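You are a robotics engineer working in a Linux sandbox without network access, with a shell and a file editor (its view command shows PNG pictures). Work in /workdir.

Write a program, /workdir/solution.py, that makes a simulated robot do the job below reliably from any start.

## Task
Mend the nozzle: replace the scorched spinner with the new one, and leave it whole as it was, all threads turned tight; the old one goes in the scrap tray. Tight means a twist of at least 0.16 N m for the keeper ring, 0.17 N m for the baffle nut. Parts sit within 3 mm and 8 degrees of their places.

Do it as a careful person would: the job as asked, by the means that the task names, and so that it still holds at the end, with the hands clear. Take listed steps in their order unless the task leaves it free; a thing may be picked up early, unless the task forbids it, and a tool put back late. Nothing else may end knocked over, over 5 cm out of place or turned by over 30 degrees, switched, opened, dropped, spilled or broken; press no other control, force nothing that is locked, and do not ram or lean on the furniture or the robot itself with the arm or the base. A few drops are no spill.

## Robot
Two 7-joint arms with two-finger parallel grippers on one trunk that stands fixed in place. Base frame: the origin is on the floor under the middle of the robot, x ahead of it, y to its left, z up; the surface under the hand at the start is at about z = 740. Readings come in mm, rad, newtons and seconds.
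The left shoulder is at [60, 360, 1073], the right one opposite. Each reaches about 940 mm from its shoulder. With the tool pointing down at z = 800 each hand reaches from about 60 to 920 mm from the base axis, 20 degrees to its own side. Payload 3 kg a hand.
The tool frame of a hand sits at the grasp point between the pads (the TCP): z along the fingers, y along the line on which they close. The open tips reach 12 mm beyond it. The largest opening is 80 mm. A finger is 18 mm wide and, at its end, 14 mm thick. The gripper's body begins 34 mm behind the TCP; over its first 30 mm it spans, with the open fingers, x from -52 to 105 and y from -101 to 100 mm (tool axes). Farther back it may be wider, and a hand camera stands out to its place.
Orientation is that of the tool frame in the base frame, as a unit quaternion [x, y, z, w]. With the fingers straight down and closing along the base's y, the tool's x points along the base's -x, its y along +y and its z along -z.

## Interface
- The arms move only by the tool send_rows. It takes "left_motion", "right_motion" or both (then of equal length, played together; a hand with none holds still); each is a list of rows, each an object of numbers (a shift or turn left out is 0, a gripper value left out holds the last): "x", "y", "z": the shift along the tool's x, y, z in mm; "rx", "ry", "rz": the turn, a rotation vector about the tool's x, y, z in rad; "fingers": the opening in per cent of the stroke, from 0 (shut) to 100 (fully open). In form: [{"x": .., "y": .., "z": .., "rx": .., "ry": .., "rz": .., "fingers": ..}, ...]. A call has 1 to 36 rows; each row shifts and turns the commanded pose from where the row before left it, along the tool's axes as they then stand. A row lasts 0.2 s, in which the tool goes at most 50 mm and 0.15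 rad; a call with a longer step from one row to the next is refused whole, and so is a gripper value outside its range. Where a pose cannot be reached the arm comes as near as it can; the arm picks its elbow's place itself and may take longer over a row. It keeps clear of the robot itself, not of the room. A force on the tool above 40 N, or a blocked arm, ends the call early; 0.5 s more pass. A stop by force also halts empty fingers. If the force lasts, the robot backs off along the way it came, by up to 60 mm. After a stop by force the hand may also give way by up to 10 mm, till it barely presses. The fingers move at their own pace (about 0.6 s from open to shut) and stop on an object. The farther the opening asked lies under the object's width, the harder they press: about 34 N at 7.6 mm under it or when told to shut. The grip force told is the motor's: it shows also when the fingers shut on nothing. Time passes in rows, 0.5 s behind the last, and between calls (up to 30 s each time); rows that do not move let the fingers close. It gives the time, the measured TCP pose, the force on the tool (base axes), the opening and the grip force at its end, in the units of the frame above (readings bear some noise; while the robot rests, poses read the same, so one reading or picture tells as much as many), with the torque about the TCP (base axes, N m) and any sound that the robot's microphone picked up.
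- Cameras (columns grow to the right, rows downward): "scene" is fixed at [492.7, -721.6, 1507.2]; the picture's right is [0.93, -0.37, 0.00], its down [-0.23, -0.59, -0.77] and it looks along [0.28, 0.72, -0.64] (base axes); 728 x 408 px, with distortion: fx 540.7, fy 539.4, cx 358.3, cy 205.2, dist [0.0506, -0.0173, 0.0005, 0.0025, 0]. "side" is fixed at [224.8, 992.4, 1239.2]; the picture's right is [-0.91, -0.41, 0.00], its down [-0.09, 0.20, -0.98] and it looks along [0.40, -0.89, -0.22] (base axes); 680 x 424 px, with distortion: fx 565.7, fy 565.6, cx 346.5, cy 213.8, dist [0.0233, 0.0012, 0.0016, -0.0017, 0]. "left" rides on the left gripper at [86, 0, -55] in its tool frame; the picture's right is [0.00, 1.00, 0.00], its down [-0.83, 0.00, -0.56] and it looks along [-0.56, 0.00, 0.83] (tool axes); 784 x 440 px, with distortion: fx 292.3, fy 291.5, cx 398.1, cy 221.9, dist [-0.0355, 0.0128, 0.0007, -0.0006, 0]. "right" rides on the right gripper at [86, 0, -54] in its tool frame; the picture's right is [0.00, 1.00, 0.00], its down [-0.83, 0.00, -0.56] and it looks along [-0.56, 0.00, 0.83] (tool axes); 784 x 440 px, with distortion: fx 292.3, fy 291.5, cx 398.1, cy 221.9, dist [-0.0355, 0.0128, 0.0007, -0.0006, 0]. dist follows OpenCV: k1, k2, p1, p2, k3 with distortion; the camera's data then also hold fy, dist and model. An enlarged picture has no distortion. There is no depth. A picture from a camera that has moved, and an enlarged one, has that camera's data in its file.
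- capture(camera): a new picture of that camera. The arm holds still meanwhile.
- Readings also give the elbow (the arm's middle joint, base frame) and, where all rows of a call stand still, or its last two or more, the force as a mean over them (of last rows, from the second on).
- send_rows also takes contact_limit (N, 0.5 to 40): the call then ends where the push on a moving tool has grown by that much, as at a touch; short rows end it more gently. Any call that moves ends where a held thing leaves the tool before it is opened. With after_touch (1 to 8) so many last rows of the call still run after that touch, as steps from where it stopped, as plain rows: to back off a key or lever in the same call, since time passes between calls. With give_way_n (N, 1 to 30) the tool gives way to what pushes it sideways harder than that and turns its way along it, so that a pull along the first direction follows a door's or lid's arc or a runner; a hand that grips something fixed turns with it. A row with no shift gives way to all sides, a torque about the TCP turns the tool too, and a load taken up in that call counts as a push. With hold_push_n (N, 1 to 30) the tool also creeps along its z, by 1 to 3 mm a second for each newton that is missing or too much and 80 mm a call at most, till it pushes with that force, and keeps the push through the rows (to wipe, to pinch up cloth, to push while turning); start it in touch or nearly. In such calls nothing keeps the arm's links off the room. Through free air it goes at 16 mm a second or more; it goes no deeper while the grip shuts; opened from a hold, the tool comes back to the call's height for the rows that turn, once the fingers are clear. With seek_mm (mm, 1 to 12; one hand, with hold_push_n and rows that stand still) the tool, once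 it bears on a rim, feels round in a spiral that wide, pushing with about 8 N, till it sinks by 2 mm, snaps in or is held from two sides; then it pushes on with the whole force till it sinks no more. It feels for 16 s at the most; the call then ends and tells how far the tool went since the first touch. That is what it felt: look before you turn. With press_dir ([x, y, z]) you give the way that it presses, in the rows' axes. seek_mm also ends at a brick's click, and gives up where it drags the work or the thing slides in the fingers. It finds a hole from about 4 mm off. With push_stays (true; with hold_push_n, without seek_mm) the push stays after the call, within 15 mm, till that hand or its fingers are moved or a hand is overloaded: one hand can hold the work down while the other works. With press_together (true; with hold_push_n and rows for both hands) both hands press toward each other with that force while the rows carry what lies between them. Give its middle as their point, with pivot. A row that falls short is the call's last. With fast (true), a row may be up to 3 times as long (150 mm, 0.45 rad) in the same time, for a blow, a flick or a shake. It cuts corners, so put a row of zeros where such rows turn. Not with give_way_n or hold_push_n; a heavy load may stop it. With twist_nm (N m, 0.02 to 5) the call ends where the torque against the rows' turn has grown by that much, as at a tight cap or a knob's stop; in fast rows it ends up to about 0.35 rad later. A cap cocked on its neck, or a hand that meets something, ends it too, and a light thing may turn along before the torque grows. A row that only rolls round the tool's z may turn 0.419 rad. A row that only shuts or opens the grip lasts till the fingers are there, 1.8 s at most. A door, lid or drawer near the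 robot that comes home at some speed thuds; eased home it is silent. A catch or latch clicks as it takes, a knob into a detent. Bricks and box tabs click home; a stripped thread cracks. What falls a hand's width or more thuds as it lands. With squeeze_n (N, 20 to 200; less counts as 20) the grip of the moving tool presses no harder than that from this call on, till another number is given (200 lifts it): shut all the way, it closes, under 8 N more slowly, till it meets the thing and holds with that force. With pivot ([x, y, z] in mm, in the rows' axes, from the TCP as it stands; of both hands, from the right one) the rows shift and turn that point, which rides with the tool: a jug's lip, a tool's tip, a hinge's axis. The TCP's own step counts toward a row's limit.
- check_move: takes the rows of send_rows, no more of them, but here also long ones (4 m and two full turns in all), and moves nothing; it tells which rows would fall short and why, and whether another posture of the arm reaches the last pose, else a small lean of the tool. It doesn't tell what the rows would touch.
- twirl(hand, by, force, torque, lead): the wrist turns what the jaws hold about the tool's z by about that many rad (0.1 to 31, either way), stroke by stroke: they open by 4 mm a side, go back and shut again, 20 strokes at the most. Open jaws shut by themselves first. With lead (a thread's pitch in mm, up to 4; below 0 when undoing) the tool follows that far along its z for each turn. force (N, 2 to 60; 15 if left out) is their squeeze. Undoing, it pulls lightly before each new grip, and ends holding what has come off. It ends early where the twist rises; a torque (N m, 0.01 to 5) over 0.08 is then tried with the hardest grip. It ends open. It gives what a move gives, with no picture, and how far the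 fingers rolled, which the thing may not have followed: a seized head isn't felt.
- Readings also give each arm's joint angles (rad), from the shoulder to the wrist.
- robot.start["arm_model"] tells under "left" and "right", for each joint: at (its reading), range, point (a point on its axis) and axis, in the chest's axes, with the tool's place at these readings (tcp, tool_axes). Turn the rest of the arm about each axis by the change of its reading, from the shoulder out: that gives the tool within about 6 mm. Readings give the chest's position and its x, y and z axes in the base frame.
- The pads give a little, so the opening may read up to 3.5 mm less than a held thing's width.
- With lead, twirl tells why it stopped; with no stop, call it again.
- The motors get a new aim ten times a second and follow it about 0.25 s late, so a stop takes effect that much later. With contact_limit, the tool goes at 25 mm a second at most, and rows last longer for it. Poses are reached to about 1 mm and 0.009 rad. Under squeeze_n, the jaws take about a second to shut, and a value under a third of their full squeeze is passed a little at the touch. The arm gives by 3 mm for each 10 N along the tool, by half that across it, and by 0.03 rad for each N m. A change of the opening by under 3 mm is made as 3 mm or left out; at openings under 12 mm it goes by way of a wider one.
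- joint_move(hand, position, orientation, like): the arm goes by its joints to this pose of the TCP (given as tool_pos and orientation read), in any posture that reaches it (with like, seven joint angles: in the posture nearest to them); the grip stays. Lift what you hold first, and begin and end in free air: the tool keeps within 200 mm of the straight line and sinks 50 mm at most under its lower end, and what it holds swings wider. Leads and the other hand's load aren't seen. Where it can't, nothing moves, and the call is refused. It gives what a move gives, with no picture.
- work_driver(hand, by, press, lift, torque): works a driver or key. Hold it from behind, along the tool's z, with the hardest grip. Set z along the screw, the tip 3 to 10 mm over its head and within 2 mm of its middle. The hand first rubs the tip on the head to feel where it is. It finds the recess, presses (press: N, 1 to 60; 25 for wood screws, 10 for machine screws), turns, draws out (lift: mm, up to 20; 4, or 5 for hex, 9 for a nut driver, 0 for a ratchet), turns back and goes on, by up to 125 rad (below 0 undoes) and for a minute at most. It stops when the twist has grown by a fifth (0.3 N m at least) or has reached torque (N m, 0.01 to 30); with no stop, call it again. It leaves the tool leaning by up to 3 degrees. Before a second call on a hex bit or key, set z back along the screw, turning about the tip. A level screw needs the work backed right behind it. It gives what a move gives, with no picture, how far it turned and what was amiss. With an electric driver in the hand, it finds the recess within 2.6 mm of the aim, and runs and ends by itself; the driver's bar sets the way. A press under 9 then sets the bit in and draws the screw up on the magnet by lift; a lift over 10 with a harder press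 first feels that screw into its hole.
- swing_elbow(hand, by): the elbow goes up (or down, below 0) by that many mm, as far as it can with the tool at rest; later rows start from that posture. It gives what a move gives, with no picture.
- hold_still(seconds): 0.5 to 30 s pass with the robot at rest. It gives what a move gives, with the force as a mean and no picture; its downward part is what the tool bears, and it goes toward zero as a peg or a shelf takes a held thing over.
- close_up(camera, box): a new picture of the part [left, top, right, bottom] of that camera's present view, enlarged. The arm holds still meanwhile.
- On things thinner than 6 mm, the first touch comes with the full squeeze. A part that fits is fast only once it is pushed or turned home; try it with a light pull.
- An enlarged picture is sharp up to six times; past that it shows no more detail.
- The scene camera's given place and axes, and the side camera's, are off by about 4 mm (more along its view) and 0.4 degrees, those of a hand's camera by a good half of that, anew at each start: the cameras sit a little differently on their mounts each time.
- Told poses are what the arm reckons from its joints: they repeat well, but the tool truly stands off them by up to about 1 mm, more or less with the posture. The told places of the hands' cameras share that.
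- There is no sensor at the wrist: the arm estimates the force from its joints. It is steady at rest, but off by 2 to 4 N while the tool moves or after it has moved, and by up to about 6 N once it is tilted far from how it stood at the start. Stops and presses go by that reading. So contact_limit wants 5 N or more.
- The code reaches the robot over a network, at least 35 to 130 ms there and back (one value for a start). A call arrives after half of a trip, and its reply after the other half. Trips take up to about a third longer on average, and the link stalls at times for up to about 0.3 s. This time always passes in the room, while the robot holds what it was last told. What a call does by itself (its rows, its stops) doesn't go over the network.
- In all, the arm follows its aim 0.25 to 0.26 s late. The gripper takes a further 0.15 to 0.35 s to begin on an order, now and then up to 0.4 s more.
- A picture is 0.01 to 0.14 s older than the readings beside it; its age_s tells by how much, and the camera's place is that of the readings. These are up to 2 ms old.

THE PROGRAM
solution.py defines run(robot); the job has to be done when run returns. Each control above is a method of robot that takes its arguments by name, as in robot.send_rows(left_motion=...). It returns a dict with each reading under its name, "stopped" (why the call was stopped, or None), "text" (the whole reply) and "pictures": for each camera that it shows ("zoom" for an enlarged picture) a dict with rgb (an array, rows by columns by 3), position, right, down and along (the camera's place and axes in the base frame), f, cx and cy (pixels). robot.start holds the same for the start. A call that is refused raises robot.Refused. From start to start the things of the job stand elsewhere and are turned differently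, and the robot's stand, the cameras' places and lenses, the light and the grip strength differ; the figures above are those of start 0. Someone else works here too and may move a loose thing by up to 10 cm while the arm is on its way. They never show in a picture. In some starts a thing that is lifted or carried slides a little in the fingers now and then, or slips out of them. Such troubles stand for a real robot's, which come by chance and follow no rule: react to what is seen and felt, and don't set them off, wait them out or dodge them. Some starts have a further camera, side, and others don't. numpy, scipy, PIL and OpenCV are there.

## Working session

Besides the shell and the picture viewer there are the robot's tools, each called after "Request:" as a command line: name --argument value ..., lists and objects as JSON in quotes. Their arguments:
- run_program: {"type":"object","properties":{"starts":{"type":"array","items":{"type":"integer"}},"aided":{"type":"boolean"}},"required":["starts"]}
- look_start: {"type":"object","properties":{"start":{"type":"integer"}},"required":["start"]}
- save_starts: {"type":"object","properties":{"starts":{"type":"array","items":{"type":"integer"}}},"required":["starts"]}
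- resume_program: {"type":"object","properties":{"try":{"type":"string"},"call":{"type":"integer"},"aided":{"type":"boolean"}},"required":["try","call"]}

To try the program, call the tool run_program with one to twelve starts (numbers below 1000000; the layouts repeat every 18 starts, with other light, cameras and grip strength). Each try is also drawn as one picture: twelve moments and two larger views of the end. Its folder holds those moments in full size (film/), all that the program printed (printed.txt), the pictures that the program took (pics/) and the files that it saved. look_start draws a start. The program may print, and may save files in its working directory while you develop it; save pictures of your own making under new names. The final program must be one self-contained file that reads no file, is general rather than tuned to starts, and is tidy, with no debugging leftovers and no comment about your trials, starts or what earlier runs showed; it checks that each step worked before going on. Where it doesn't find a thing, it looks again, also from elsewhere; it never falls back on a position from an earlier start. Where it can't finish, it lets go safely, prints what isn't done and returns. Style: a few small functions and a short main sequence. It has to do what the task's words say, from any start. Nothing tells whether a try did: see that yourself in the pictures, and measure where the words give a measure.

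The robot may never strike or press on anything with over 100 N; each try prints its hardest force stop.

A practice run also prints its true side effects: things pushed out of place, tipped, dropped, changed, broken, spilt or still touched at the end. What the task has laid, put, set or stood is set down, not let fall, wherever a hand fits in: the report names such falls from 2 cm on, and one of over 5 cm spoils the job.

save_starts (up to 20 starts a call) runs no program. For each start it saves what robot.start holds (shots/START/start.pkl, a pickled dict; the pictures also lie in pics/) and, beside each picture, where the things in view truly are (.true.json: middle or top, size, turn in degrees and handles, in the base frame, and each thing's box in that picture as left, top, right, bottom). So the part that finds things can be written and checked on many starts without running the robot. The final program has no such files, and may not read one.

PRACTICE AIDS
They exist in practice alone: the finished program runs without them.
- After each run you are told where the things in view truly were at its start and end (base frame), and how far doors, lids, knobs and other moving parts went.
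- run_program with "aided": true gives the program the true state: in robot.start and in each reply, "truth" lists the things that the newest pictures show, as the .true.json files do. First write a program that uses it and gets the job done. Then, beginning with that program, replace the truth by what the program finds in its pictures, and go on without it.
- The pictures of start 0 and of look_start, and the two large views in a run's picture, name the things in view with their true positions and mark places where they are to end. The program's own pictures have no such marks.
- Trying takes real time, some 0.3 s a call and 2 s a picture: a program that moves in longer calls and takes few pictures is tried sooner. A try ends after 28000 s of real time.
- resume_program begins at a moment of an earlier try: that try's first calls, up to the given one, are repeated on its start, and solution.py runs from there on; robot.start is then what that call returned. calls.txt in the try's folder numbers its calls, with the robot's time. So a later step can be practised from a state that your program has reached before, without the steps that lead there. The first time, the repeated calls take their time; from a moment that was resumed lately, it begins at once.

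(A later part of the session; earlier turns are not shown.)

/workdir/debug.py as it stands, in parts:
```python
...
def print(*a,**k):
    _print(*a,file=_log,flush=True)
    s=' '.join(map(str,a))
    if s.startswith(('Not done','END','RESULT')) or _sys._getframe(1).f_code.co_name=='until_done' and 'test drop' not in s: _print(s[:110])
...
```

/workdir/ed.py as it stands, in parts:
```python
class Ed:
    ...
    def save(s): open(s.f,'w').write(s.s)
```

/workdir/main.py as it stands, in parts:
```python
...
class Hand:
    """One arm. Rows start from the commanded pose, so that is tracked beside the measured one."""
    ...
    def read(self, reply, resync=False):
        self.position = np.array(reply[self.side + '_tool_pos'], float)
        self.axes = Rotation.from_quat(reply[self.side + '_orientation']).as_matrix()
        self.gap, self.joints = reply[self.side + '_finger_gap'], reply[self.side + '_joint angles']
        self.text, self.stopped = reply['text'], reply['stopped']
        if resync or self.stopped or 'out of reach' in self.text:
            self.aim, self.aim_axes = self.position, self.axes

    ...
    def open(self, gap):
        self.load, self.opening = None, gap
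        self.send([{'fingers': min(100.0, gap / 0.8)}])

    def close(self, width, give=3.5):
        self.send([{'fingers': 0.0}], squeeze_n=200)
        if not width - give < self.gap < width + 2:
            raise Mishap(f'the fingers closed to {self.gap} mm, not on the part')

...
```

Request:
run_program --starts '[700,701,702,703,704,705,706,707,708,709,710,711]'

```text
start 700: the program ran to its end; ended at 1140 s after 335 calls; force stops 0; side effects: none; picture: runs/070_start700/film.png
truly, at the start (base frame, mm): spinner middle [629.0, -176.0, 748.0], turned -114.0 degrees; baffle disc middle [710.0, -90.0, 909.0], turned -20.0 degrees; keeper ring middle [710.0, -90.0, 897.0], turned -20.0 degrees; baffle nut middle [710.0, -90.0, 919.0], turned -20.0 degrees; rubber bumper middle [710.0, -90.0, 883.0], turned -20.0 degrees; scrap top [719.0, 81.0, 744.0], turned 103.0 degrees; scrap tray middle [719.0, 81.0, 755.0], turned 103.0 degrees
truly, at the end (base frame, mm): spinner middle [710.0, -90.0, 888.0], turned -114.0 degrees; baffle disc middle [710.0, -90.0, 909.0], turned -21.0 degrees; keeper ring middle [710.0, -90.0, 897.0], turned -22.0 degrees; baffle nut middle [710.0, -90.0, 919.0], turned 143.0 degrees; rubber bumper middle [710.0, -90.0, 883.0], turned -16.0 degrees; scorched spinner middle [720.0, 83.0, 752.0], turned 23.0 degrees; scrap top [719.0, 81.0, 744.0], turned 103.0 degrees

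start 701: the program ran to its end; ended at 1179 s after 410 calls; force stops 0; side effects: none; picture: runs/070_start701/film.png
truly, at the start (base frame, mm): spinner middle [697.0, 81.0, 748.0], turned -50.0 degrees; baffle disc middle [760.0, -40.0, 909.0], turned -20.0 degrees; keeper ring middle [760.0, -40.0, 897.0], turned -20.0 degrees; baffle nut middle [760.0, -40.0, 919.0], turned -20.0 degrees; rubber bumper middle [760.0, -40.0, 883.0], turned -20.0 degrees; scrap top [804.0, 218.0, 744.0], turned -56.0 degrees
truly, at the end (base frame, mm): spinner middle [760.0, -39.0, 888.0], turned 10.0 degrees; baffle disc middle [760.0, -39.0, 909.0], turned -20.0 degrees; keeper ring middle [760.0, -40.0, 897.0], turned 163.0 degrees; baffle nut middle [760.0, -40.0, 919.0], turned 167.0 degrees; rubber bumper middle [760.0, -40.0, 883.0], turned -96.0 degrees; scorched spinner middle [814.0, 212.0, 752.0], turned 38.0 degrees; scrap top [804.0, 218.0, 744.0], turned -56.0 degrees
take off the rubber bumper: it slipped out of the fingers
put on the baffle nut: it slipped out of the fingers

start 702: the program ran to its end; ended at 1056 s after 340 calls; force stops 0; side effects: none; picture: runs/070_start702/film.png
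truly, at the start (base frame, mm): spinner middle [686.0, -49.0, 748.0], turned -42.0 degrees; baffle disc middle [760.0, -190.0, 909.0], turned -20.0 degrees; keeper ring middle [760.0, -190.0, 897.0], turned -20.0 degrees; baffle nut middle [760.0, -190.0, 919.0], turned -20.0 degrees; rubber bumper middle [760.0, -190.0, 883.0], turned -20.0 degrees; scrap top [828.0, -35.0, 744.0], turned 116.0 degrees
truly, at the end (base frame, mm): spinner middle [760.0, -190.0, 888.0], turned -40.0 degrees; baffle disc middle [760.0, -190.0, 909.0], turned -12.0 degrees; keeper ring middle [760.0, -190.0, 897.0], turned -17.0 degrees; baffle nut middle [760.0, -190.0, 919.0], turned 143.0 degrees; rubber bumper middle [760.0, -190.0, 883.0], turned -19.0 degrees; scorched spinner middle [832.0, -38.0, 752.0], turned -9.0 degrees; scrap top [829.0, -34.0, 744.0], turned 116.0 degrees
put on the baffle disc: it slipped out of the fingers

start 703: the program ran to its end; ended at 1101 s after 350 calls; force stops 0; side effects: none; picture: runs/070_start703/film.png
truly, at the start (base frame, mm): spinner middle [618.0, -154.0, 748.0], turned 56.0 degrees; baffle disc middle [660.0, -40.0, 909.0], turned -20.0 degrees; keeper ring middle [660.0, -40.0, 897.0], turned -20.0 degrees; baffle nut middle [660.0, -40.0, 919.0], turned -20.0 degrees; rubber bumper middle [660.0, -40.0, 883.0], turned -20.0 degrees; scrap top [549.0, 99.0, 744.0], turned -51.0 degrees
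truly, at the end (base frame, mm): spinner middle [661.0, -40.0, 888.0], turned 150.0 degrees; baffle disc middle [659.0, -40.0, 909.0], turned -20.0 degrees; keeper ring middle [660.0, -40.0, 897.0], turned -11.0 degrees; baffle nut middle [660.0, -40.0, 919.0], turned 143.0 degrees; rubber bumper middle [660.0, -40.0, 883.0], turned -31.0 degrees; scorched spinner middle [552.0, 100.0, 752.0], turned -11.0 degrees; scrap top [549.0, 99.0, 744.0], turned -51.0 degrees

start 704: the program ran to its end; ended at 1271 s after 396 calls; force stops 0; side effects: none; picture: runs/070_start704/film.png
truly, at the start (base frame, mm): spinner middle [653.0, -28.0, 748.0], turned -59.0 degrees; baffle disc middle [660.0, -140.0, 909.0], turned -20.0 degrees; keeper ring middle [660.0, -140.0, 897.0], turned -20.0 degrees; baffle nut middle [660.0, -140.0, 919.0], turned -20.0 degrees; rubber bumper middle [660.0, -140.0, 883.0], turned -20.0 degrees; scrap top [788.0, 102.0, 744.0], turned -65.0 degrees
truly, at the end (base frame, mm): spinner middle [660.0, -140.0, 888.0], turned -121.0 degrees; baffle disc middle [660.0, -140.0, 909.0], turned -13.0 degrees; keeper ring middle [660.0, -140.0, 897.0], turned 146.0 degrees; baffle nut middle [660.0, -140.0, 919.0], turned 144.0 degrees; rubber bumper middle [660.0, -140.0, 883.0], turned -102.0 degrees; scorched spinner middle [794.0, 98.0, 752.0], turned -37.0 degrees; scrap top [789.0, 102.0, 744.0], turned -65.0 degrees
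put on the new spinner: it slipped out of the fingers
put on the rubber bumper: it slipped out of the fingers

start 705: the program ran to its end; ended at 1090 s after 349 calls; force stops 0; side effects: none; picture: runs/070_start705/film.png
truly, at the start (base frame, mm): spinner middle [651.0, 12.0, 748.0], turned 10.0 degrees; baffle disc middle [760.0, -140.0, 909.0], turned -20.0 degrees; keeper ring middle [760.0, -140.0, 897.0], turned -20.0 degrees; baffle nut middle [760.0, -140.0, 919.0], turned -20.0 degrees; rubber bumper middle [760.0, -140.0, 883.0], turned -20.0 degrees; scrap top [802.0, 82.0, 744.0], turned 155.0 degrees
truly, at the end (base frame, mm): spinner middle [760.0, -139.0, 888.0], turned -24.0 degrees; baffle disc middle [760.0, -140.0, 909.0], turned -20.0 degrees; keeper ring middle [760.0, -140.0, 897.0], turned 10.0 degrees; baffle nut middle [760.0, -140.0, 919.0], turned 142.0 degrees; rubber bumper middle [760.0, -140.0, 883.0], turned -18.0 degrees; scorched spinner middle [807.0, 76.0, 752.0], turned 58.0 degrees; scrap top [802.0, 82.0, 744.0], turned 155.0 degrees

start 706: the program ran to its end; ended at 1098 s after 342 calls; force stops 0; side effects: none; picture: runs/070_start706/film.png
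truly, at the start (base frame, mm): spinner middle [712.0, -22.0, 748.0], turned -113.0 degrees; baffle disc middle [660.0, -140.0, 909.0], turned -20.0 degrees; keeper ring middle [660.0, -140.0, 897.0], turned -20.0 degrees; baffle nut middle [660.0, -140.0, 919.0], turned -20.0 degrees; rubber bumper middle [660.0, -140.0, 883.0], turned -20.0 degrees; scrap top [721.0, 114.0, 744.0], turned -103.0 degrees
truly, at the end (base frame, mm): spinner middle [660.0, -140.0, 888.0], turned 151.0 degrees; baffle disc middle [660.0, -139.0, 909.0], turned -20.0 degrees; keeper ring middle [660.0, -140.0, 897.0], turned 160.0 degrees; baffle nut middle [660.0, -140.0, 919.0], turned 143.0 degrees; rubber bumper middle [660.0, -140.0, 883.0], turned -27.0 degrees; scorched spinner middle [724.0, 116.0, 752.0], turned 6.0 degrees; scrap top [721.0, 114.0, 744.0], turned -103.0 degrees

start 707: the program ran to its end; ended at 1053 s after 338 calls; force stops 0; side effects: none; picture: runs/070_start707/film.png
truly, at the start (base frame, mm): spinner middle [743.0, -39.0, 748.0], turned -11.0 degrees; baffle disc middle [710.0, -140.0, 909.0], turned -20.0 degrees; keeper ring middle [710.0, -140.0, 897.0], turned -20.0 degrees; baffle nut middle [710.0, -140.0, 919.0], turned -20.0 degrees; rubber bumper middle [710.0, -140.0, 883.0], turned -20.0 degrees; scrap top [575.0, 9.0, 744.0], turned 135.0 degrees
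truly, at the end (base frame, mm): spinner middle [710.0, -140.0, 888.0], turned -114.0 degrees; baffle disc middle [710.0, -139.0, 909.0], turned -19.0 degrees; keeper ring middle [710.0, -140.0, 897.0], turned 150.0 degrees; baffle nut middle [710.0, -140.0, 919.0], turned 145.0 degrees; rubber bumper middle [710.0, -140.0, 883.0], turned -18.0 degrees; scorched spinner middle [579.0, 12.0, 752.0], turned 58.0 degrees; scrap top [575.0, 9.0, 744.0], turned 135.0 degrees

start 708: the program ran to its end; ended at 1036 s after 317 calls; force stops 0; side effects: none; picture: runs/070_start708/film.png
truly, at the start (base frame, mm): spinner middle [547.0, 14.0, 748.0], turned 163.0 degrees; baffle disc middle [760.0, -90.0, 909.0], turned -20.0 degrees; keeper ring middle [760.0, -90.0, 897.0], turned -20.0 degrees; baffle nut middle [760.0, -90.0, 919.0], turned -20.0 degrees; rubber bumper middle [760.0, -90.0, 883.0], turned -20.0 degrees; scrap top [746.0, 65.0, 744.0], turned -100.0 degrees
truly, at the end (base frame, mm): spinner middle [760.0, -90.0, 888.0], turned 128.0 degrees; baffle disc middle [759.0, -90.0, 909.0], turned -20.0 degrees; keeper ring middle [760.0, -90.0, 897.0], turned -6.0 degrees; baffle nut middle [760.0, -90.0, 919.0], turned 144.0 degrees; rubber bumper middle [760.0, -90.0, 883.0], turned -14.0 degrees; scorched spinner middle [748.0, 69.0, 752.0], turned -33.0 degrees; scrap top [746.0, 65.0, 744.0], turned -100.0 degrees

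start 709: the program ran to its end; ended at 1268 s after 356 calls; force stops 0; side effects: none; picture: runs/070_start709/film.png
truly, at the start (base frame, mm): spinner middle [694.0, -162.0, 748.0], turned 35.0 degrees; baffle disc middle [760.0, -90.0, 909.0], turned -20.0 degrees; keeper ring middle [760.0, -90.0, 897.0], turned -20.0 degrees; baffle nut middle [760.0, -90.0, 919.0], turned -20.0 degrees; rubber bumper middle [760.0, -90.0, 883.0], turned -20.0 degrees; scrap top [596.0, 117.0, 744.0], turned 18.0 degrees; scrap tray middle [596.0, 117.0, 755.0], turned 18.0 degrees
truly, at the end (base frame, mm): spinner middle [760.0, -90.0, 888.0], turned 26.0 degrees; baffle disc middle [760.0, -89.0, 909.0], turned -20.0 degrees; keeper ring middle [760.0, -90.0, 897.0], turned 86.0 degrees; baffle nut middle [760.0, -90.0, 919.0], turned 142.0 degrees; rubber bumper middle [760.0, -90.0, 883.0], turned -21.0 degrees; scorched spinner middle [598.0, 121.0, 752.0], turned 57.0 degrees; scrap top [596.0, 117.0, 744.0], turned 18.0 degrees

start 710: the program ran to its end; ended at 1105 s after 367 calls; force stops 0; side effects: none; picture: runs/070_start710/film.png
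truly, at the start (base frame, mm): spinner middle [473.0, 128.0, 748.0], turned 109.0 degrees; baffle disc middle [660.0, 10.0, 909.0], turned -20.0 degrees; keeper ring middle [660.0, 10.0, 897.0], turned -20.0 degrees; baffle nut middle [660.0, 10.0, 919.0], turned -20.0 degrees; rubber bumper middle [660.0, 10.0, 883.0], turned -20.0 degrees; scrap top [717.0, 167.0, 744.0], turned -170.0 degrees; scrap tray middle [717.0, 167.0, 755.0], turned -170.0 degrees
truly, at the end (base frame, mm): spinner middle [660.0, 10.0, 888.0], turned 58.0 degrees; baffle disc middle [660.0, 10.0, 909.0], turned -20.0 degrees; keeper ring middle [660.0, 10.0, 897.0], turned 166.0 degrees; baffle nut middle [660.0, 10.0, 919.0], turned 174.0 degrees; rubber bumper middle [660.0, 10.0, 883.0], turned -19.0 degrees; scorched spinner middle [723.0, 166.0, 752.0], turned 5.0 degrees; scrap top [717.0, 167.0, 744.0], turned -170.0 degrees
put on the baffle nut: the fingers closed to 0.0 mm, not on the part

start 711: the program ran to its end; ended at 1202 s after 341 calls; force stops 0; side effects: none; picture: runs/070_start711/film.png
truly, at the start (base frame, mm): spinner middle [567.0, -103.0, 748.0], turned 20.0 degrees; baffle disc middle [660.0, -190.0, 909.0], turned -20.0 degrees; keeper ring middle [660.0, -190.0, 897.0], turned -20.0 degrees; baffle nut middle [660.0, -190.0, 919.0], turned -20.0 degrees; rubber bumper middle [660.0, -190.0, 883.0], turned -20.0 degrees; scrap top [814.0, 49.0, 744.0], turned -63.0 degrees
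truly, at the end (base frame, mm): spinner middle [660.0, -189.0, 888.0], turned 11.0 degrees; baffle disc middle [661.0, -190.0, 909.0], turned -20.0 degrees; keeper ring middle [660.0, -190.0, 897.0], turned 159.0 degrees; baffle nut middle [660.0, -190.0, 919.0], turned 142.0 degrees; rubber bumper middle [660.0, -190.0, 883.0], turned -23.0 degrees; scorched spinner middle [821.0, 47.0, 752.0], turned 49.0 degrees; scrap top [815.0, 49.0, 744.0], turned -63.0 degrees
```

```bash
cd /workdir; grep -n twirl runs/070_start709/calls.txt; echo; grep -n twirl runs/070_start708/calls.txt; cat h16.py | head -30; ls h*.py; grep -l "twist_nm\|wrist_torque" *.py
```

```text
84:84 192.3 s twirl
87:87 269.5 s twirl
90:90 302.7 s twirl
133:133 436.3 s twirl
136:136 523.8 s twirl
246:246 776.2 s twirl
248:248 804.1 s twirl
250:250 819.1 s twirl
307:307 966.2 s twirl
309:309 1029.5 s twirl
311:311 1065.8 s twirl
313:313 1089.4 s twirl
315:315 1111.5 s twirl
317:317 1161.5 s twirl
319:319 1183.2 s twirl
321:321 1212.2 s twirl

75:75 177.6 s twirl
78:78 241.3 s twirl
81:81 288.7 s twirl
124:124 419.6 s twirl
127:127 469.0 s twirl
218:218 694.4 s twirl
220:220 721.6 s twirl
222:222 736.6 s twirl
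276:276 869.4 s twirl
278:278 933.2 s twirl
280:280 969.7 s twirl
282:282 982.5 s twirl


def run(robot):
    bench = Bench(robot); A = lambda *v: np.array(v, float)
    bench.right.first_joints = [0.035, -0.361, 0.077, 2.131, 0.028, 1.37, 0.101]
    bench.foot = A(*FOOT); bench.table = FOOT[2]; bench.handle = np.radians(HANDLE); bench.right.camera_shift = A(*SHIFT); bench.right.camera_doubt = 0
    for part in bench.parts: part.at, part.fast = bench.seat(part), True
    for name, xy in PLACES.items(): getattr(bench, name).at, getattr(bench, name).fast = A(*xy, bench.table), False
    for hand in (bench.left, bench.right): rise_clear(bench, hand)
    bench.before = list(survey(bench)); bench.leaflet = leaflet_balls(bench)
    bench.nut.fast = False
    print('RESULT', until_done(bench, 'nut', put_on, bench.nut), until_done(bench, 'bumper', put_on, bench.bumper))
    until_done(bench, 'withdraw', withdraw)
FOOT=(660.3,-189.5,740.5); HANDLE=248.0; SHIFT=(-2.2,-0.1,2.45); PLACES={"bumper":(488,2),"old":(742,70)}
h1.py
h10.py
h11.py
h12.py
h13.py
h14.py
h15.py
h16.py
h17.py
h18.py
h19.py
h2.py
h3.py
h4.py
h5.py
h6.py
h7.py
h8.py
h9.py
base.py
e8.py
h10.py
h7.py
h8.py
h9.py
```

```bash
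cd /workdir && for s in 636 631 633 641; do echo == $s; awk '/^put_on keeper/{p=1} /^put_on baffle disc/{p=0} p' runs/068_start$s/log.txt | grep -E "twirl|FIT.*keeper" | cut -c1-420; done
```

```text
== 636
  FIT19 inspect keeper ring [ 758.5 -351.4  740.9] score 0.99 d_guess [0.25 0.15 0.  ] err [0.5 0.6 0.4] tilt 0 yaw -148.0
  FIT20 slide keeper ring [761.3 -89.8 945.4] score 0.83 d_guess [ 0.6  0.  -0.6] err [ 1.3  0.2 -0.1] tilt 0 yaw -148.0
  FIT21 inspect keeper ring [760.85 -90.2  894.5 ] score 0.76 d_guess [ 0.55  0.   -3.7 ] err [ 0.85 -0.2   0.  ] tilt 0 yaw -148.0
    #221 748s twirl force=30 by=22.011797880581767 lead=1.5 torqu=0.35 [760.1, -90.7, 911.8] yaw -1.57 lean 0.01 F [-0.4, 1.1, -2.3] gap 56.0 >> fingers rolled: 17.279 / strokes: 7
    #223 775s twirl force=30 by=4.7327978805817645 lead=1.5 torqu=0.35 [760.2, -90.4, 911.5] yaw 0.69 lean 0.01 F [-3.0, -1.5, -1.5] gap 57.1 >> fingers rolled: 1.641 / strokes: 3 / stopped: the twist at the wrist rose to the torque asked for
    #225 790s twirl force=30 by=4.0 lead=1.5 torqu=0.35 [760.3, -90.5, 911.5] yaw 0.54 lean -0.00 F [-3.0, 0.7, -1.9] gap 56.3 >> fingers rolled: 0.017 / strokes: 2 / stopped: the twist at the wrist rose to the torque asked for
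  FIT22 inspect keeper ring [760.6  -90.35 890.15] score 0.70 d_guess [ 0.3  -0.15 -8.05] err [ 0.6  -0.35  0.65] tilt 0 yaw -150.0
== 631
  FIT26 inspect keeper ring [ 566.31 -271.77  741.  ] score 1.01 d_guess [0.15 0.15 0.  ] err [1.31 0.23 0.5 ] tilt 0 yaw -4.0
  FIT27 slide keeper ring [660.98 -39.95 943.  ] score 0.79 d_guess [ 0.   -0.25 -2.6 ] err [0.98 0.05 0.5 ] tilt 0 yaw -12.0
  FIT28 inspect keeper ring [660.5 -39.8 895.3] score 0.80 d_guess [ 0.  0. -3.] err [0.5 0.2 0.8] tilt 0 yaw -12.0
    #239 732s twirl force=30 by=24.943951023931955 lead=1.5 torqu=0.35 [660.3, -39.6, 914.3] yaw -1.23 lean 0.00 F [2.6, -1.6, -1.9] gap 57.0 >> fingers rolled: 16.93 / strokes: 6
    #241 758s twirl force=30 by=8.013951023931954 lead=1.5 torqu=0.35 [660.5, -40.0, 912.0] yaw 0.73 lean -0.01 F [2.6, -3.2, 0.3] gap 57.1 >> fingers rolled: 1.902 / strokes: 3 / stopped: the twist at the wrist rose to the torque asked for
    #243 772s twirl force=30 by=6.1119510239319546 lead=1.5 torqu=0.35 [660.7, -39.6, 912.2] yaw 0.70 lean -0.00 F [1.7, -4.4, -2.1] gap 57.1 >> fingers rolled: 0.017 / strokes: 2 / stopped: the twist at the wrist rose to the torque asked for
  FIT29 inspect keeper ring [660.4  -39.8  891.25] score 0.76 d_guess [-0.1   0.   -7.05] err [0.4  0.2  1.75] tilt 0 yaw -14.0
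== 633
  FIT21 inspect keeper ring [ 761.75 -366.35  740.1 ] score 0.98 d_guess [-0.4  0.   0. ] err [ 0.75 -0.35 -0.4 ] tilt 0 yaw 161.0
  FIT22 slide keeper ring [ 759.45 -139.95  944.7 ] score 0.81 d_guess [ 0.3  -0.25 -0.3 ] err [ 0.45  0.05 -0.8 ] tilt 0 yaw 161.0
  FIT23 inspect keeper ring [ 760.55 -139.9   894.35] score 0.77 d_guess [ 0.65  0.   -3.05] err [ 0.55  0.1  -0.15] tilt 0 yaw 161.0
    #237 704s twirl force=30 by=24.73451151369235 lead=1.5 torqu=0.35 [760.0, -139.8, 911.1] yaw -1.58 lean -0.00 F [0.6, -0.3, -0.2] gap 57.2 >> fingers rolled: 17.279 / strokes: 7
    #239 731s twirl force=30 by=7.455511513692347 lead=1.5 torqu=0.35 [760.0, -139.7, 911.0] yaw 0.61 lean 0.00 F [1.1, -0.7, -0.2] gap 57.2 >> fingers rolled: 1.71 / strokes: 3 / stopped: the twist at the wrist rose to the torque asked for
    #241 745s twirl force=30 by=5.745511513692348 lead=1.5 torqu=0.35 [759.9, -139.8, 910.9] yaw 0.57 lean 0.00 F [-0.4, -0.3, 0.6] gap 57.2 >> fingers rolled: 0.017 / strokes: 2 / stopped: the twist at the wrist rose to the torque asked for
  FIT24 inspect keeper ring [ 760.7  -139.9   889.35] score 0.72 d_guess [ 0.8   0.   -8.05] err [ 0.7   0.1  -0.15] tilt 0 yaw 161.0
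== 641
  FIT26 inspect keeper ring [537.04 -40.89 740.9 ] score 1.00 d_guess [0.4  0.25 0.  ] err [1.04 0.11 0.4 ] tilt 0 yaw -147.0
  FIT27 slide keeper ring [760.7 -89.8 945.9] score 0.79 d_guess [0.15 0.4  0.  ] err [0.7 0.2 0.4] tilt 0 yaw 162.0
  FIT28 inspect keeper ring [760.35 -89.75 895.1 ] score 0.77 d_guess [ 0.25  0.15 -3.1 ] err [0.35 0.25 0.6 ] tilt 0 yaw 162.0
    #266 762s twirl force=30 by=24.52507200345322 lead=1.5 torqu=0.35 [760.2, -90.1, 912.9] yaw -1.58 lean 0.00 F [0.0, -0.3, 1.9] gap 57.4 >> fingers rolled: 17.279 / strokes: 7
    #268 788s twirl force=30 by=7.246072003453218 lead=1.5 torqu=0.35 [760.0, -90.3, 911.3] yaw 0.67 lean 0.01 F [0.0, -0.5, 1.7] gap 57.0 >> fingers rolled: 1.71 / strokes: 3 / stopped: the twist at the wrist rose to the torque asked for
    #270 801s twirl force=30 by=5.536072003453218 lead=1.5 torqu=0.35 [760.1, -90.2, 911.4] yaw 0.62 lean 0.00 F [1.7, -0.6, -1.6] gap 57.0 >> fingers rolled: 0.035 / strokes: 2 / stopped: the twist at the wrist rose to the torque asked for
  FIT29 inspect keeper ring [760.25 -90.05 890.65] score 0.75 d_guess [ 0.15 -0.15 -7.55] err [ 0.25 -0.05  1.15] tilt 0 yaw 161.0
```

```bash
cd /workdir && cat h10.py; sed -n 300,325p runs/070_start709/calls.txt; for d in runs/06[45]_* runs/070_*; do echo -n "$(basename $d):$(grep -c twirl $d/calls.txt) "; done
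```

```text
def run(robot):
    bench = Bench(robot)
    assert until_done(bench, 'nozzle', find_nozzle)
    bench.before = list(survey(bench)); bench.leaflet = leaflet_balls(bench)
    def yaw_of(part):
        T = robot.capture(camera='right').get('truth'); T = T.get('things') if isinstance(T, dict) else T
        return next((t['yaw'] for t in T or [] if t['name'] == part.name), None)
    def sweep(n):
        return np.array([-robot.send_rows(right_motion=[{'rz': -0.012}, {}, {}])['right_wrist_torque'][2] for i in range(n)])
    def measure(part, label):
        hand = find(bench, part); y0 = yaw_of(part); grasp(bench, hand, part); hand.load = None
        held = sweep(72)
        hand.open(part.width + 14); base = sweep(12)
        hand.read(robot.hold_still(seconds=0.5), resync=True); hand.move(hand.aim + 30 * UP); hand.move(hand.aim, 0.0)
        print(part.name[:6], label, 'yaw', y0, yaw_of(part), 'base %.2f' % base[2:].mean(), (held.reshape(-1, 6).mean(1) - base[2:].mean()).round(2).tolist())
    until_done(bench, 'bumper', take_off, bench.bumper)
    measure(bench.nut, 'as left')
300 895.7 s send_rows
301 895.8 s capture
302 895.9 s close_up
303 897.1 s send_rows
304 897.9 s send_rows
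305 901.3 s send_rows
306 902.5 s send_rows
307 966.2 s twirl
308 967.0 s send_rows
309 1029.5 s twirl
310 1030.3 s send_rows
311 1065.8 s twirl
312 1066.6 s send_rows
313 1089.4 s twirl
314 1090.2 s send_rows
315 1111.5 s twirl
316 1112.2 s send_rows
317 1161.5 s twirl
318 1162.3 s send_rows
319 1183.2 s twirl
320 1184.0 s send_rows
321 1212.2 s twirl
322 1213.0 s send_rows
323 1214.2 s send_rows
324 1218.0 s send_rows
325 1218.1 s capture
064_start600:13 064_start601:12 064_start602:12 064_start603:13 064_start604:12 064_start605:12 064_start606:15 064_start607:15 064_start608:13 064_start609:12 064_start610:12 064_start611:13 065_start612:13 065_start613:12 065_start614:12 065_start615:13 065_start616:16 065_start617:13 065_start618:15 065_start619:12 065_start620:13 065_start621:16 065_start622:0 065_start623:12 070_start700:14 070_start701:12 070_start702:12 070_start703:12 070_start704:16 070_start705:12 070_start706:15 070_start707:12 070_start708:12 070_start709:16 070_start710:12 070_start711:15 
```

```bash
cd /workdir && cat > h20.py <<'EOF'


def run(robot):
    hand = Hand(robot, 'right')
    def sweep(n):
        return np.array([-robot.send_rows(right_motion=[{'rz': -0.012}, {}, {}])['right_wrist_torque'][2] for i in range(n)])
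    before = sweep(12)
    hand.read(robot.hold_still(seconds=0.5), resync=True)
    hand.close(25)
    held = sweep(72)
    hand.open(40); base = sweep(12)
    print('RESULT free %.2f %.2f' % (before[2:].mean(), base[2:].mean()))
    print('RESULT', (held.reshape(-1, 6).mean(1) - base[2:].mean()).round(2).tolist())
EOF
cat main.py h20.py debug.py > solution.py
```

```text
(no output)
```

Request:
resume_program --try "runs/070_start709" --call 322 --aided true

```text
start 709: the program ran to its end; ended at 1331 s after 99 calls; force stops 0; side effects: none; picture: runs/071_start709/film.png
truly, at the start (base frame, mm): spinner middle [694.0, -162.0, 748.0], turned 35.0 degrees; baffle disc middle [760.0, -90.0, 909.0], turned -20.0 degrees; keeper ring middle [760.0, -90.0, 897.0], turned -20.0 degrees; baffle nut middle [760.0, -90.0, 919.0], turned -20.0 degrees; rubber bumper middle [760.0, -90.0, 883.0], turned -20.0 degrees; scrap top [596.0, 117.0, 744.0], turned 18.0 degrees; scrap tray middle [596.0, 117.0, 755.0], turned 18.0 degrees
truly, at the end (base frame, mm): spinner middle [761.0, -90.0, 888.0], turned 27.0 degrees; baffle disc middle [760.0, -89.0, 909.0], turned -19.0 degrees; keeper ring middle [760.0, -90.0, 897.0], turned 86.0 degrees; baffle nut middle [760.0, -90.0, 919.0], turned -170.0 degrees; rubber bumper middle [571.0, -99.0, 767.0], turned 6.0 degrees; scorched spinner middle [598.0, 121.0, 752.0], turned 57.0 degrees; scrap top [596.0, 117.0, 744.0], turned 18.0 degrees; leaflet middle [955.0, 26.0, 873.0], turned -78.0 degrees; scrap tray middle [596.0, 117.0, 755.0], turned 18.0 degrees
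RESULT free -0.06 -0.17
RESULT [0.35, 0.22, 0.23, 0.07, 0.13, 0.09, 0.09, 0.08, 0.1, 0.08, -0.01, 0.02]
END sim 1331 s, real 72 s, cpu 1
```

```bash
cd /workdir && cp main.py solution.py && cmp solution.py final_070.py
```

```text
(no output)
```

Request:
run_program --starts '[712,713,714,715,716,717,718,719,720,721,722,723]'

```text
start 712: the program ran to its end; ended at 1022 s after 318 calls; force stops 0; side effects: none; picture: runs/072_start712/film.png
truly, at the start (base frame, mm): spinner middle [548.0, -133.0, 748.0], turned -115.0 degrees; baffle disc middle [660.0, -140.0, 909.0], turned -20.0 degrees; keeper ring middle [660.0, -140.0, 897.0], turned -20.0 degrees; baffle nut middle [660.0, -140.0, 919.0], turned -20.0 degrees; rubber bumper middle [660.0, -140.0, 883.0], turned -20.0 degrees; scrap top [707.0, 92.0, 744.0], turned -107.0 degrees
truly, at the end (base frame, mm): spinner middle [660.0, -140.0, 888.0], turned -123.0 degrees; baffle disc middle [660.0, -140.0, 909.0], turned -19.0 degrees; keeper ring middle [660.0, -140.0, 897.0], turned 168.0 degrees; baffle nut middle [660.0, -140.0, 919.0], turned 143.0 degrees; rubber bumper middle [660.0, -140.0, 883.0], turned -37.0 degrees; scorched spinner middle [708.0, 94.0, 752.0], turned 178.0 degrees; scrap top [707.0, 92.0, 744.0], turned -107.0 degrees

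start 713: the program ran to its end; ended at 1124 s after 366 calls; force stops 0; side effects: none; picture: runs/072_start713/film.png
truly, at the start (base frame, mm): spinner middle [774.0, -218.0, 748.0], turned -48.0 degrees; baffle disc middle [760.0, -90.0, 909.0], turned -20.0 degrees; keeper ring middle [760.0, -90.0, 897.0], turned -20.0 degrees; baffle nut middle [760.0, -90.0, 919.0], turned -20.0 degrees; rubber bumper middle [760.0, -90.0, 883.0], turned -20.0 degrees; scrap top [752.0, 150.0, 744.0], turned -57.0 degrees; scrap tray middle [752.0, 150.0, 755.0], turned -57.0 degrees
truly, at the end (base frame, mm): spinner middle [761.0, -90.0, 888.0], turned -134.0 degrees; baffle disc middle [761.0, -89.0, 909.0], turned -20.0 degrees; keeper ring middle [760.0, -90.0, 897.0], turned 161.0 degrees; baffle nut middle [760.0, -90.0, 919.0], turned 144.0 degrees; rubber bumper middle [760.0, -90.0, 883.0], turned -21.0 degrees; scorched spinner middle [757.0, 148.0, 752.0], turned 66.0 degrees; scrap top [752.0, 150.0, 744.0], turned -57.0 degrees

start 714: the program ran to its end; ended at 1093 s after 349 calls; force stops 0; side effects: none; picture: runs/072_start714/film.png
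truly, at the start (base frame, mm): spinner middle [517.0, 83.0, 748.0], turned 5.0 degrees; baffle disc middle [660.0, -40.0, 909.0], turned -20.0 degrees; keeper ring middle [660.0, -40.0, 897.0], turned -20.0 degrees; baffle nut middle [660.0, -40.0, 919.0], turned -20.0 degrees; rubber bumper middle [660.0, -40.0, 883.0], turned -20.0 degrees; scrap top [728.0, 221.0, 744.0], turned -76.0 degrees
truly, at the end (base frame, mm): spinner middle [660.0, -40.0, 888.0], turned -48.0 degrees; baffle disc middle [660.0, -39.0, 909.0], turned -21.0 degrees; keeper ring middle [660.0, -40.0, 897.0], turned 160.0 degrees; baffle nut middle [660.0, -40.0, 919.0], turned 144.0 degrees; rubber bumper middle [660.0, -40.0, 883.0], turned -17.0 degrees; scorched spinner middle [732.0, 218.0, 752.0], turned 48.0 degrees; scrap top [728.0, 221.0, 744.0], turned -76.0 degrees

start 715: the program ran to its end; ended at 1100 s after 340 calls; force stops 0; side effects: none; picture: runs/072_start715/film.png
truly, at the start (base frame, mm): spinner middle [571.0, 132.0, 748.0], turned 45.0 degrees; baffle disc middle [660.0, -90.0, 909.0], turned -20.0 degrees; keeper ring middle [660.0, -90.0, 897.0], turned -20.0 degrees; baffle nut middle [660.0, -90.0, 919.0], turned -20.0 degrees; rubber bumper middle [660.0, -90.0, 883.0], turned -20.0 degrees; scrap top [718.0, 156.0, 744.0], turned -110.0 degrees; scrap tray middle [718.0, 156.0, 755.0], turned -110.0 degrees
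truly, at the end (base frame, mm): spinner middle [660.0, -89.0, 888.0], turned 2.0 degrees; baffle disc middle [659.0, -90.0, 909.0], turned -20.0 degrees; keeper ring middle [660.0, -90.0, 897.0], turned -127.0 degrees; baffle nut middle [660.0, -90.0, 919.0], turned 142.0 degrees; rubber bumper middle [660.0, -90.0, 883.0], turned -18.0 degrees; scorched spinner middle [721.0, 147.0, 752.0], turned 6.0 degrees; scrap top [718.0, 156.0, 744.0], turned -110.0 degrees

start 716: the program ran to its end; ended at 1193 s after 345 calls; force stops 0; side effects: none; picture: runs/072_start716/film.png
truly, at the start (base frame, mm): spinner middle [626.0, 7.0, 748.0], turned -69.0 degrees; baffle disc middle [710.0, -90.0, 909.0], turned -20.0 degrees; keeper ring middle [710.0, -90.0, 897.0], turned -20.0 degrees; baffle nut middle [710.0, -90.0, 919.0], turned -20.0 degrees; rubber bumper middle [710.0, -90.0, 883.0], turned -20.0 degrees; scrap top [762.0, 191.0, 744.0], turned -58.0 degrees
truly, at the end (base frame, mm): spinner middle [710.0, -90.0, 888.0], turned -70.0 degrees; baffle disc middle [710.0, -89.0, 909.0], turned -20.0 degrees; keeper ring middle [710.0, -90.0, 897.0], turned -15.0 degrees; baffle nut middle [710.0, -90.0, 919.0], turned 141.0 degrees; rubber bumper middle [710.0, -90.0, 883.0], turned -13.0 degrees; scorched spinner middle [763.0, 191.0, 752.0], turned 49.0 degrees; scrap top [762.0, 191.0, 744.0], turned -58.0 degrees

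start 717: the program ran to its end; ended at 1073 s after 317 calls; force stops 0; side effects: none; picture: runs/072_start717/film.png
truly, at the start (base frame, mm): spinner middle [451.0, -130.0, 748.0], turned 122.0 degrees; baffle disc middle [660.0, -190.0, 909.0], turned -20.0 degrees; keeper ring middle [660.0, -190.0, 897.0], turned -20.0 degrees; baffle nut middle [660.0, -190.0, 919.0], turned -20.0 degrees; rubber bumper middle [660.0, -190.0, 883.0], turned -20.0 degrees; scrap top [739.0, 68.0, 744.0], turned -70.0 degrees
truly, at the end (base frame, mm): spinner middle [660.0, -190.0, 888.0], turned 88.0 degrees; baffle disc middle [660.0, -190.0, 909.0], turned -20.0 degrees; keeper ring middle [660.0, -190.0, 897.0], turned 160.0 degrees; baffle nut middle [660.0, -190.0, 919.0], turned 138.0 degrees; rubber bumper middle [660.0, -190.0, 883.0], turned -18.0 degrees; scorched spinner middle [739.0, 68.0, 752.0], turned 32.0 degrees; scrap top [739.0, 69.0, 744.0], turned -70.0 degrees

start 718: the program ran to its end; ended at 1151 s after 410 calls; force stops 0; side effects: none; picture: runs/072_start718/film.png
truly, at the start (base frame, mm): spinner middle [629.0, -176.0, 748.0], turned -114.0 degrees; baffle disc middle [710.0, -90.0, 909.0], turned -20.0 degrees; keeper ring middle [710.0, -90.0, 897.0], turned -20.0 degrees; baffle nut middle [710.0, -90.0, 919.0], turned -20.0 degrees; rubber bumper middle [710.0, -90.0, 883.0], turned -20.0 degrees; scrap top [719.0, 81.0, 744.0], turned 103.0 degrees
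truly, at the end (base frame, mm): spinner middle [710.0, -90.0, 888.0], turned -108.0 degrees; baffle disc middle [709.0, -90.0, 909.0], turned -20.0 degrees; keeper ring middle [710.0, -90.0, 897.0], turned -20.0 degrees; baffle nut middle [710.0, -90.0, 919.0], turned 140.0 degrees; rubber bumper middle [710.0, -90.0, 883.0], turned 13.0 degrees; scorched spinner middle [721.0, 84.0, 752.0], turned 24.0 degrees; scrap top [719.0, 82.0, 744.0], turned 103.0 degrees

start 719: the program ran to its end; ended at 1080 s after 335 calls; force stops 0; side effects: none; picture: runs/072_start719/film.png
truly, at the start (base frame, mm): spinner middle [697.0, 81.0, 748.0], turned -50.0 degrees; baffle disc middle [760.0, -40.0, 909.0], turned -20.0 degrees; keeper ring middle [760.0, -40.0, 897.0], turned -20.0 degrees; baffle nut middle [760.0, -40.0, 919.0], turned -20.0 degrees; rubber bumper middle [760.0, -40.0, 883.0], turned -20.0 degrees; scrap top [804.0, 218.0, 744.0], turned -56.0 degrees; scrap tray middle [804.0, 218.0, 755.0], turned -56.0 degrees
truly, at the end (base frame, mm): spinner middle [760.0, -39.0, 888.0], turned -127.0 degrees; baffle disc middle [760.0, -40.0, 909.0], turned -14.0 degrees; keeper ring middle [760.0, -40.0, 897.0], turned -19.0 degrees; baffle nut middle [760.0, -40.0, 919.0], turned 142.0 degrees; rubber bumper middle [760.0, -40.0, 883.0], turned -11.0 degrees; scorched spinner middle [811.0, 209.0, 752.0], turned 57.0 degrees; scrap top [804.0, 218.0, 744.0], turned -56.0 degrees

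start 720: the program ran to its end; ended at 1034 s after 325 calls; force stops 0; side effects: none; picture: runs/072_start720/film.png
truly, at the start (base frame, mm): spinner middle [686.0, -49.0, 748.0], turned -42.0 degrees; baffle disc middle [760.0, -190.0, 909.0], turned -20.0 degrees; keeper ring middle [760.0, -190.0, 897.0], turned -20.0 degrees; baffle nut middle [760.0, -190.0, 919.0], turned -20.0 degrees; rubber bumper middle [760.0, -190.0, 883.0], turned -20.0 degrees; scrap top [828.0, -35.0, 744.0], turned 116.0 degrees
truly, at the end (base frame, mm): spinner middle [760.0, -190.0, 888.0], turned -41.0 degrees; baffle disc middle [760.0, -190.0, 909.0], turned -19.0 degrees; keeper ring middle [760.0, -190.0, 897.0], turned -18.0 degrees; baffle nut middle [760.0, -190.0, 919.0], turned 142.0 degrees; rubber bumper middle [760.0, -190.0, 883.0], turned -22.0 degrees; scorched spinner middle [827.0, -33.0, 752.0], turned -11.0 degrees; scrap top [828.0, -35.0, 744.0], turned 116.0 degrees

start 721: the program ran to its end; ended at 1133 s after 395 calls; force stops 0; side effects: none; picture: runs/072_start721/film.png
truly, at the start (base frame, mm): spinner middle [618.0, -154.0, 748.0], turned 56.0 degrees; baffle disc middle [660.0, -40.0, 909.0], turned -20.0 degrees; keeper ring middle [660.0, -40.0, 897.0], turned -20.0 degrees; baffle nut middle [660.0, -40.0, 919.0], turned -20.0 degrees; rubber bumper middle [660.0, -40.0, 883.0], turned -20.0 degrees; scrap top [549.0, 99.0, 744.0], turned -51.0 degrees
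truly, at the end (base frame, mm): spinner middle [660.0, -40.0, 888.0], turned 137.0 degrees; baffle disc middle [660.0, -39.0, 909.0], turned -20.0 degrees; keeper ring middle [660.0, -40.0, 897.0], turned 160.0 degrees; baffle nut middle [660.0, -40.0, 919.0], turned 57.0 degrees; rubber bumper middle [660.0, -40.0, 883.0], turned -22.0 degrees; scorched spinner middle [552.0, 101.0, 752.0], turned -9.0 degrees; scrap top [549.0, 99.0, 744.0], turned -51.0 degrees
put on the baffle nut: it slipped out of the fingers
put on the baffle nut: it slipped out of the fingers

start 722: the program ran to its end; ended at 1207 s after 379 calls; force stops 0; side effects: none; picture: runs/072_start722/film.png
truly, at the start (base frame, mm): spinner middle [653.0, -28.0, 748.0], turned -59.0 degrees; baffle disc middle [660.0, -140.0, 909.0], turned -20.0 degrees; keeper ring middle [660.0, -140.0, 897.0], turned -20.0 degrees; baffle nut middle [660.0, -140.0, 919.0], turned -20.0 degrees; rubber bumper middle [660.0, -140.0, 883.0], turned -20.0 degrees; scrap top [788.0, 102.0, 744.0], turned -65.0 degrees
truly, at the end (base frame, mm): spinner middle [660.0, -140.0, 888.0], turned -139.0 degrees; baffle disc middle [660.0, -140.0, 909.0], turned -21.0 degrees; keeper ring middle [660.0, -140.0, 897.0], turned 146.0 degrees; baffle nut middle [660.0, -140.0, 919.0], turned 146.0 degrees; rubber bumper middle [660.0, -140.0, 883.0], turned -13.0 degrees; scorched spinner middle [796.0, 100.0, 752.0], turned -106.0 degrees; scrap top [789.0, 102.0, 744.0], turned -65.0 degrees
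take off the baffle nut: it slipped out of the fingers

start 723: the program ran to its end; ended at 1190 s after 403 calls; force stops 0; side effects: none; picture: runs/072_start723/film.png
truly, at the start (base frame, mm): spinner middle [651.0, 12.0, 748.0], turned 10.0 degrees; baffle disc middle [760.0, -140.0, 909.0], turned -20.0 degrees; keeper ring middle [760.0, -140.0, 897.0], turned -20.0 degrees; baffle nut middle [760.0, -140.0, 919.0], turned -20.0 degrees; rubber bumper middle [760.0, -140.0, 883.0], turned -20.0 degrees; scrap top [802.0, 82.0, 744.0], turned 155.0 degrees; scrap tray middle [802.0, 82.0, 755.0], turned 155.0 degrees
truly, at the end (base frame, mm): spinner middle [760.0, -140.0, 888.0], turned -26.0 degrees; baffle disc middle [760.0, -139.0, 909.0], turned 79.0 degrees; keeper ring middle [760.0, -140.0, 897.0], turned 146.0 degrees; baffle nut middle [760.0, -140.0, 919.0], turned 140.0 degrees; rubber bumper middle [760.0, -140.0, 883.0], turned -16.0 degrees; scorched spinner middle [807.0, 79.0, 752.0], turned 76.0 degrees; scrap top [802.0, 82.0, 744.0], turned 155.0 degrees
take off the baffle disc: it slipped out of the fingers
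scrap the scorched spinner: it slipped out of the fingers
put on the baffle disc: it slipped out of the fingers
```

```bash
cd /workdir && python - <<'EOF'
import glob
from PIL import Image, ImageDraw
runs=[glob.glob(f'runs/07[02]_start{s}')[0] for s in (700,701,702,704,710,721,722,723)]
W,H=392,300; M=Image.new('RGB',(W*4,H*2))
for i,r in enumerate(runs):
    f=sorted(glob.glob(r+'/pics/*_zoom.png'))[-1]; im=Image.open(f).convert('RGB'); w,h=im.size
    c=int(h*W/H/2); im=im.crop((w//2-c,0,w//2+c,h)).resize((W,H),Image.LANCZOS); ImageDraw.Draw(im).text((4,4),r[-3:],fill=(255,255,0)); M.paste(im,(i%4*W,i//4*H))
M.save('ov.png')
EOF
```

```text
(no output)
```

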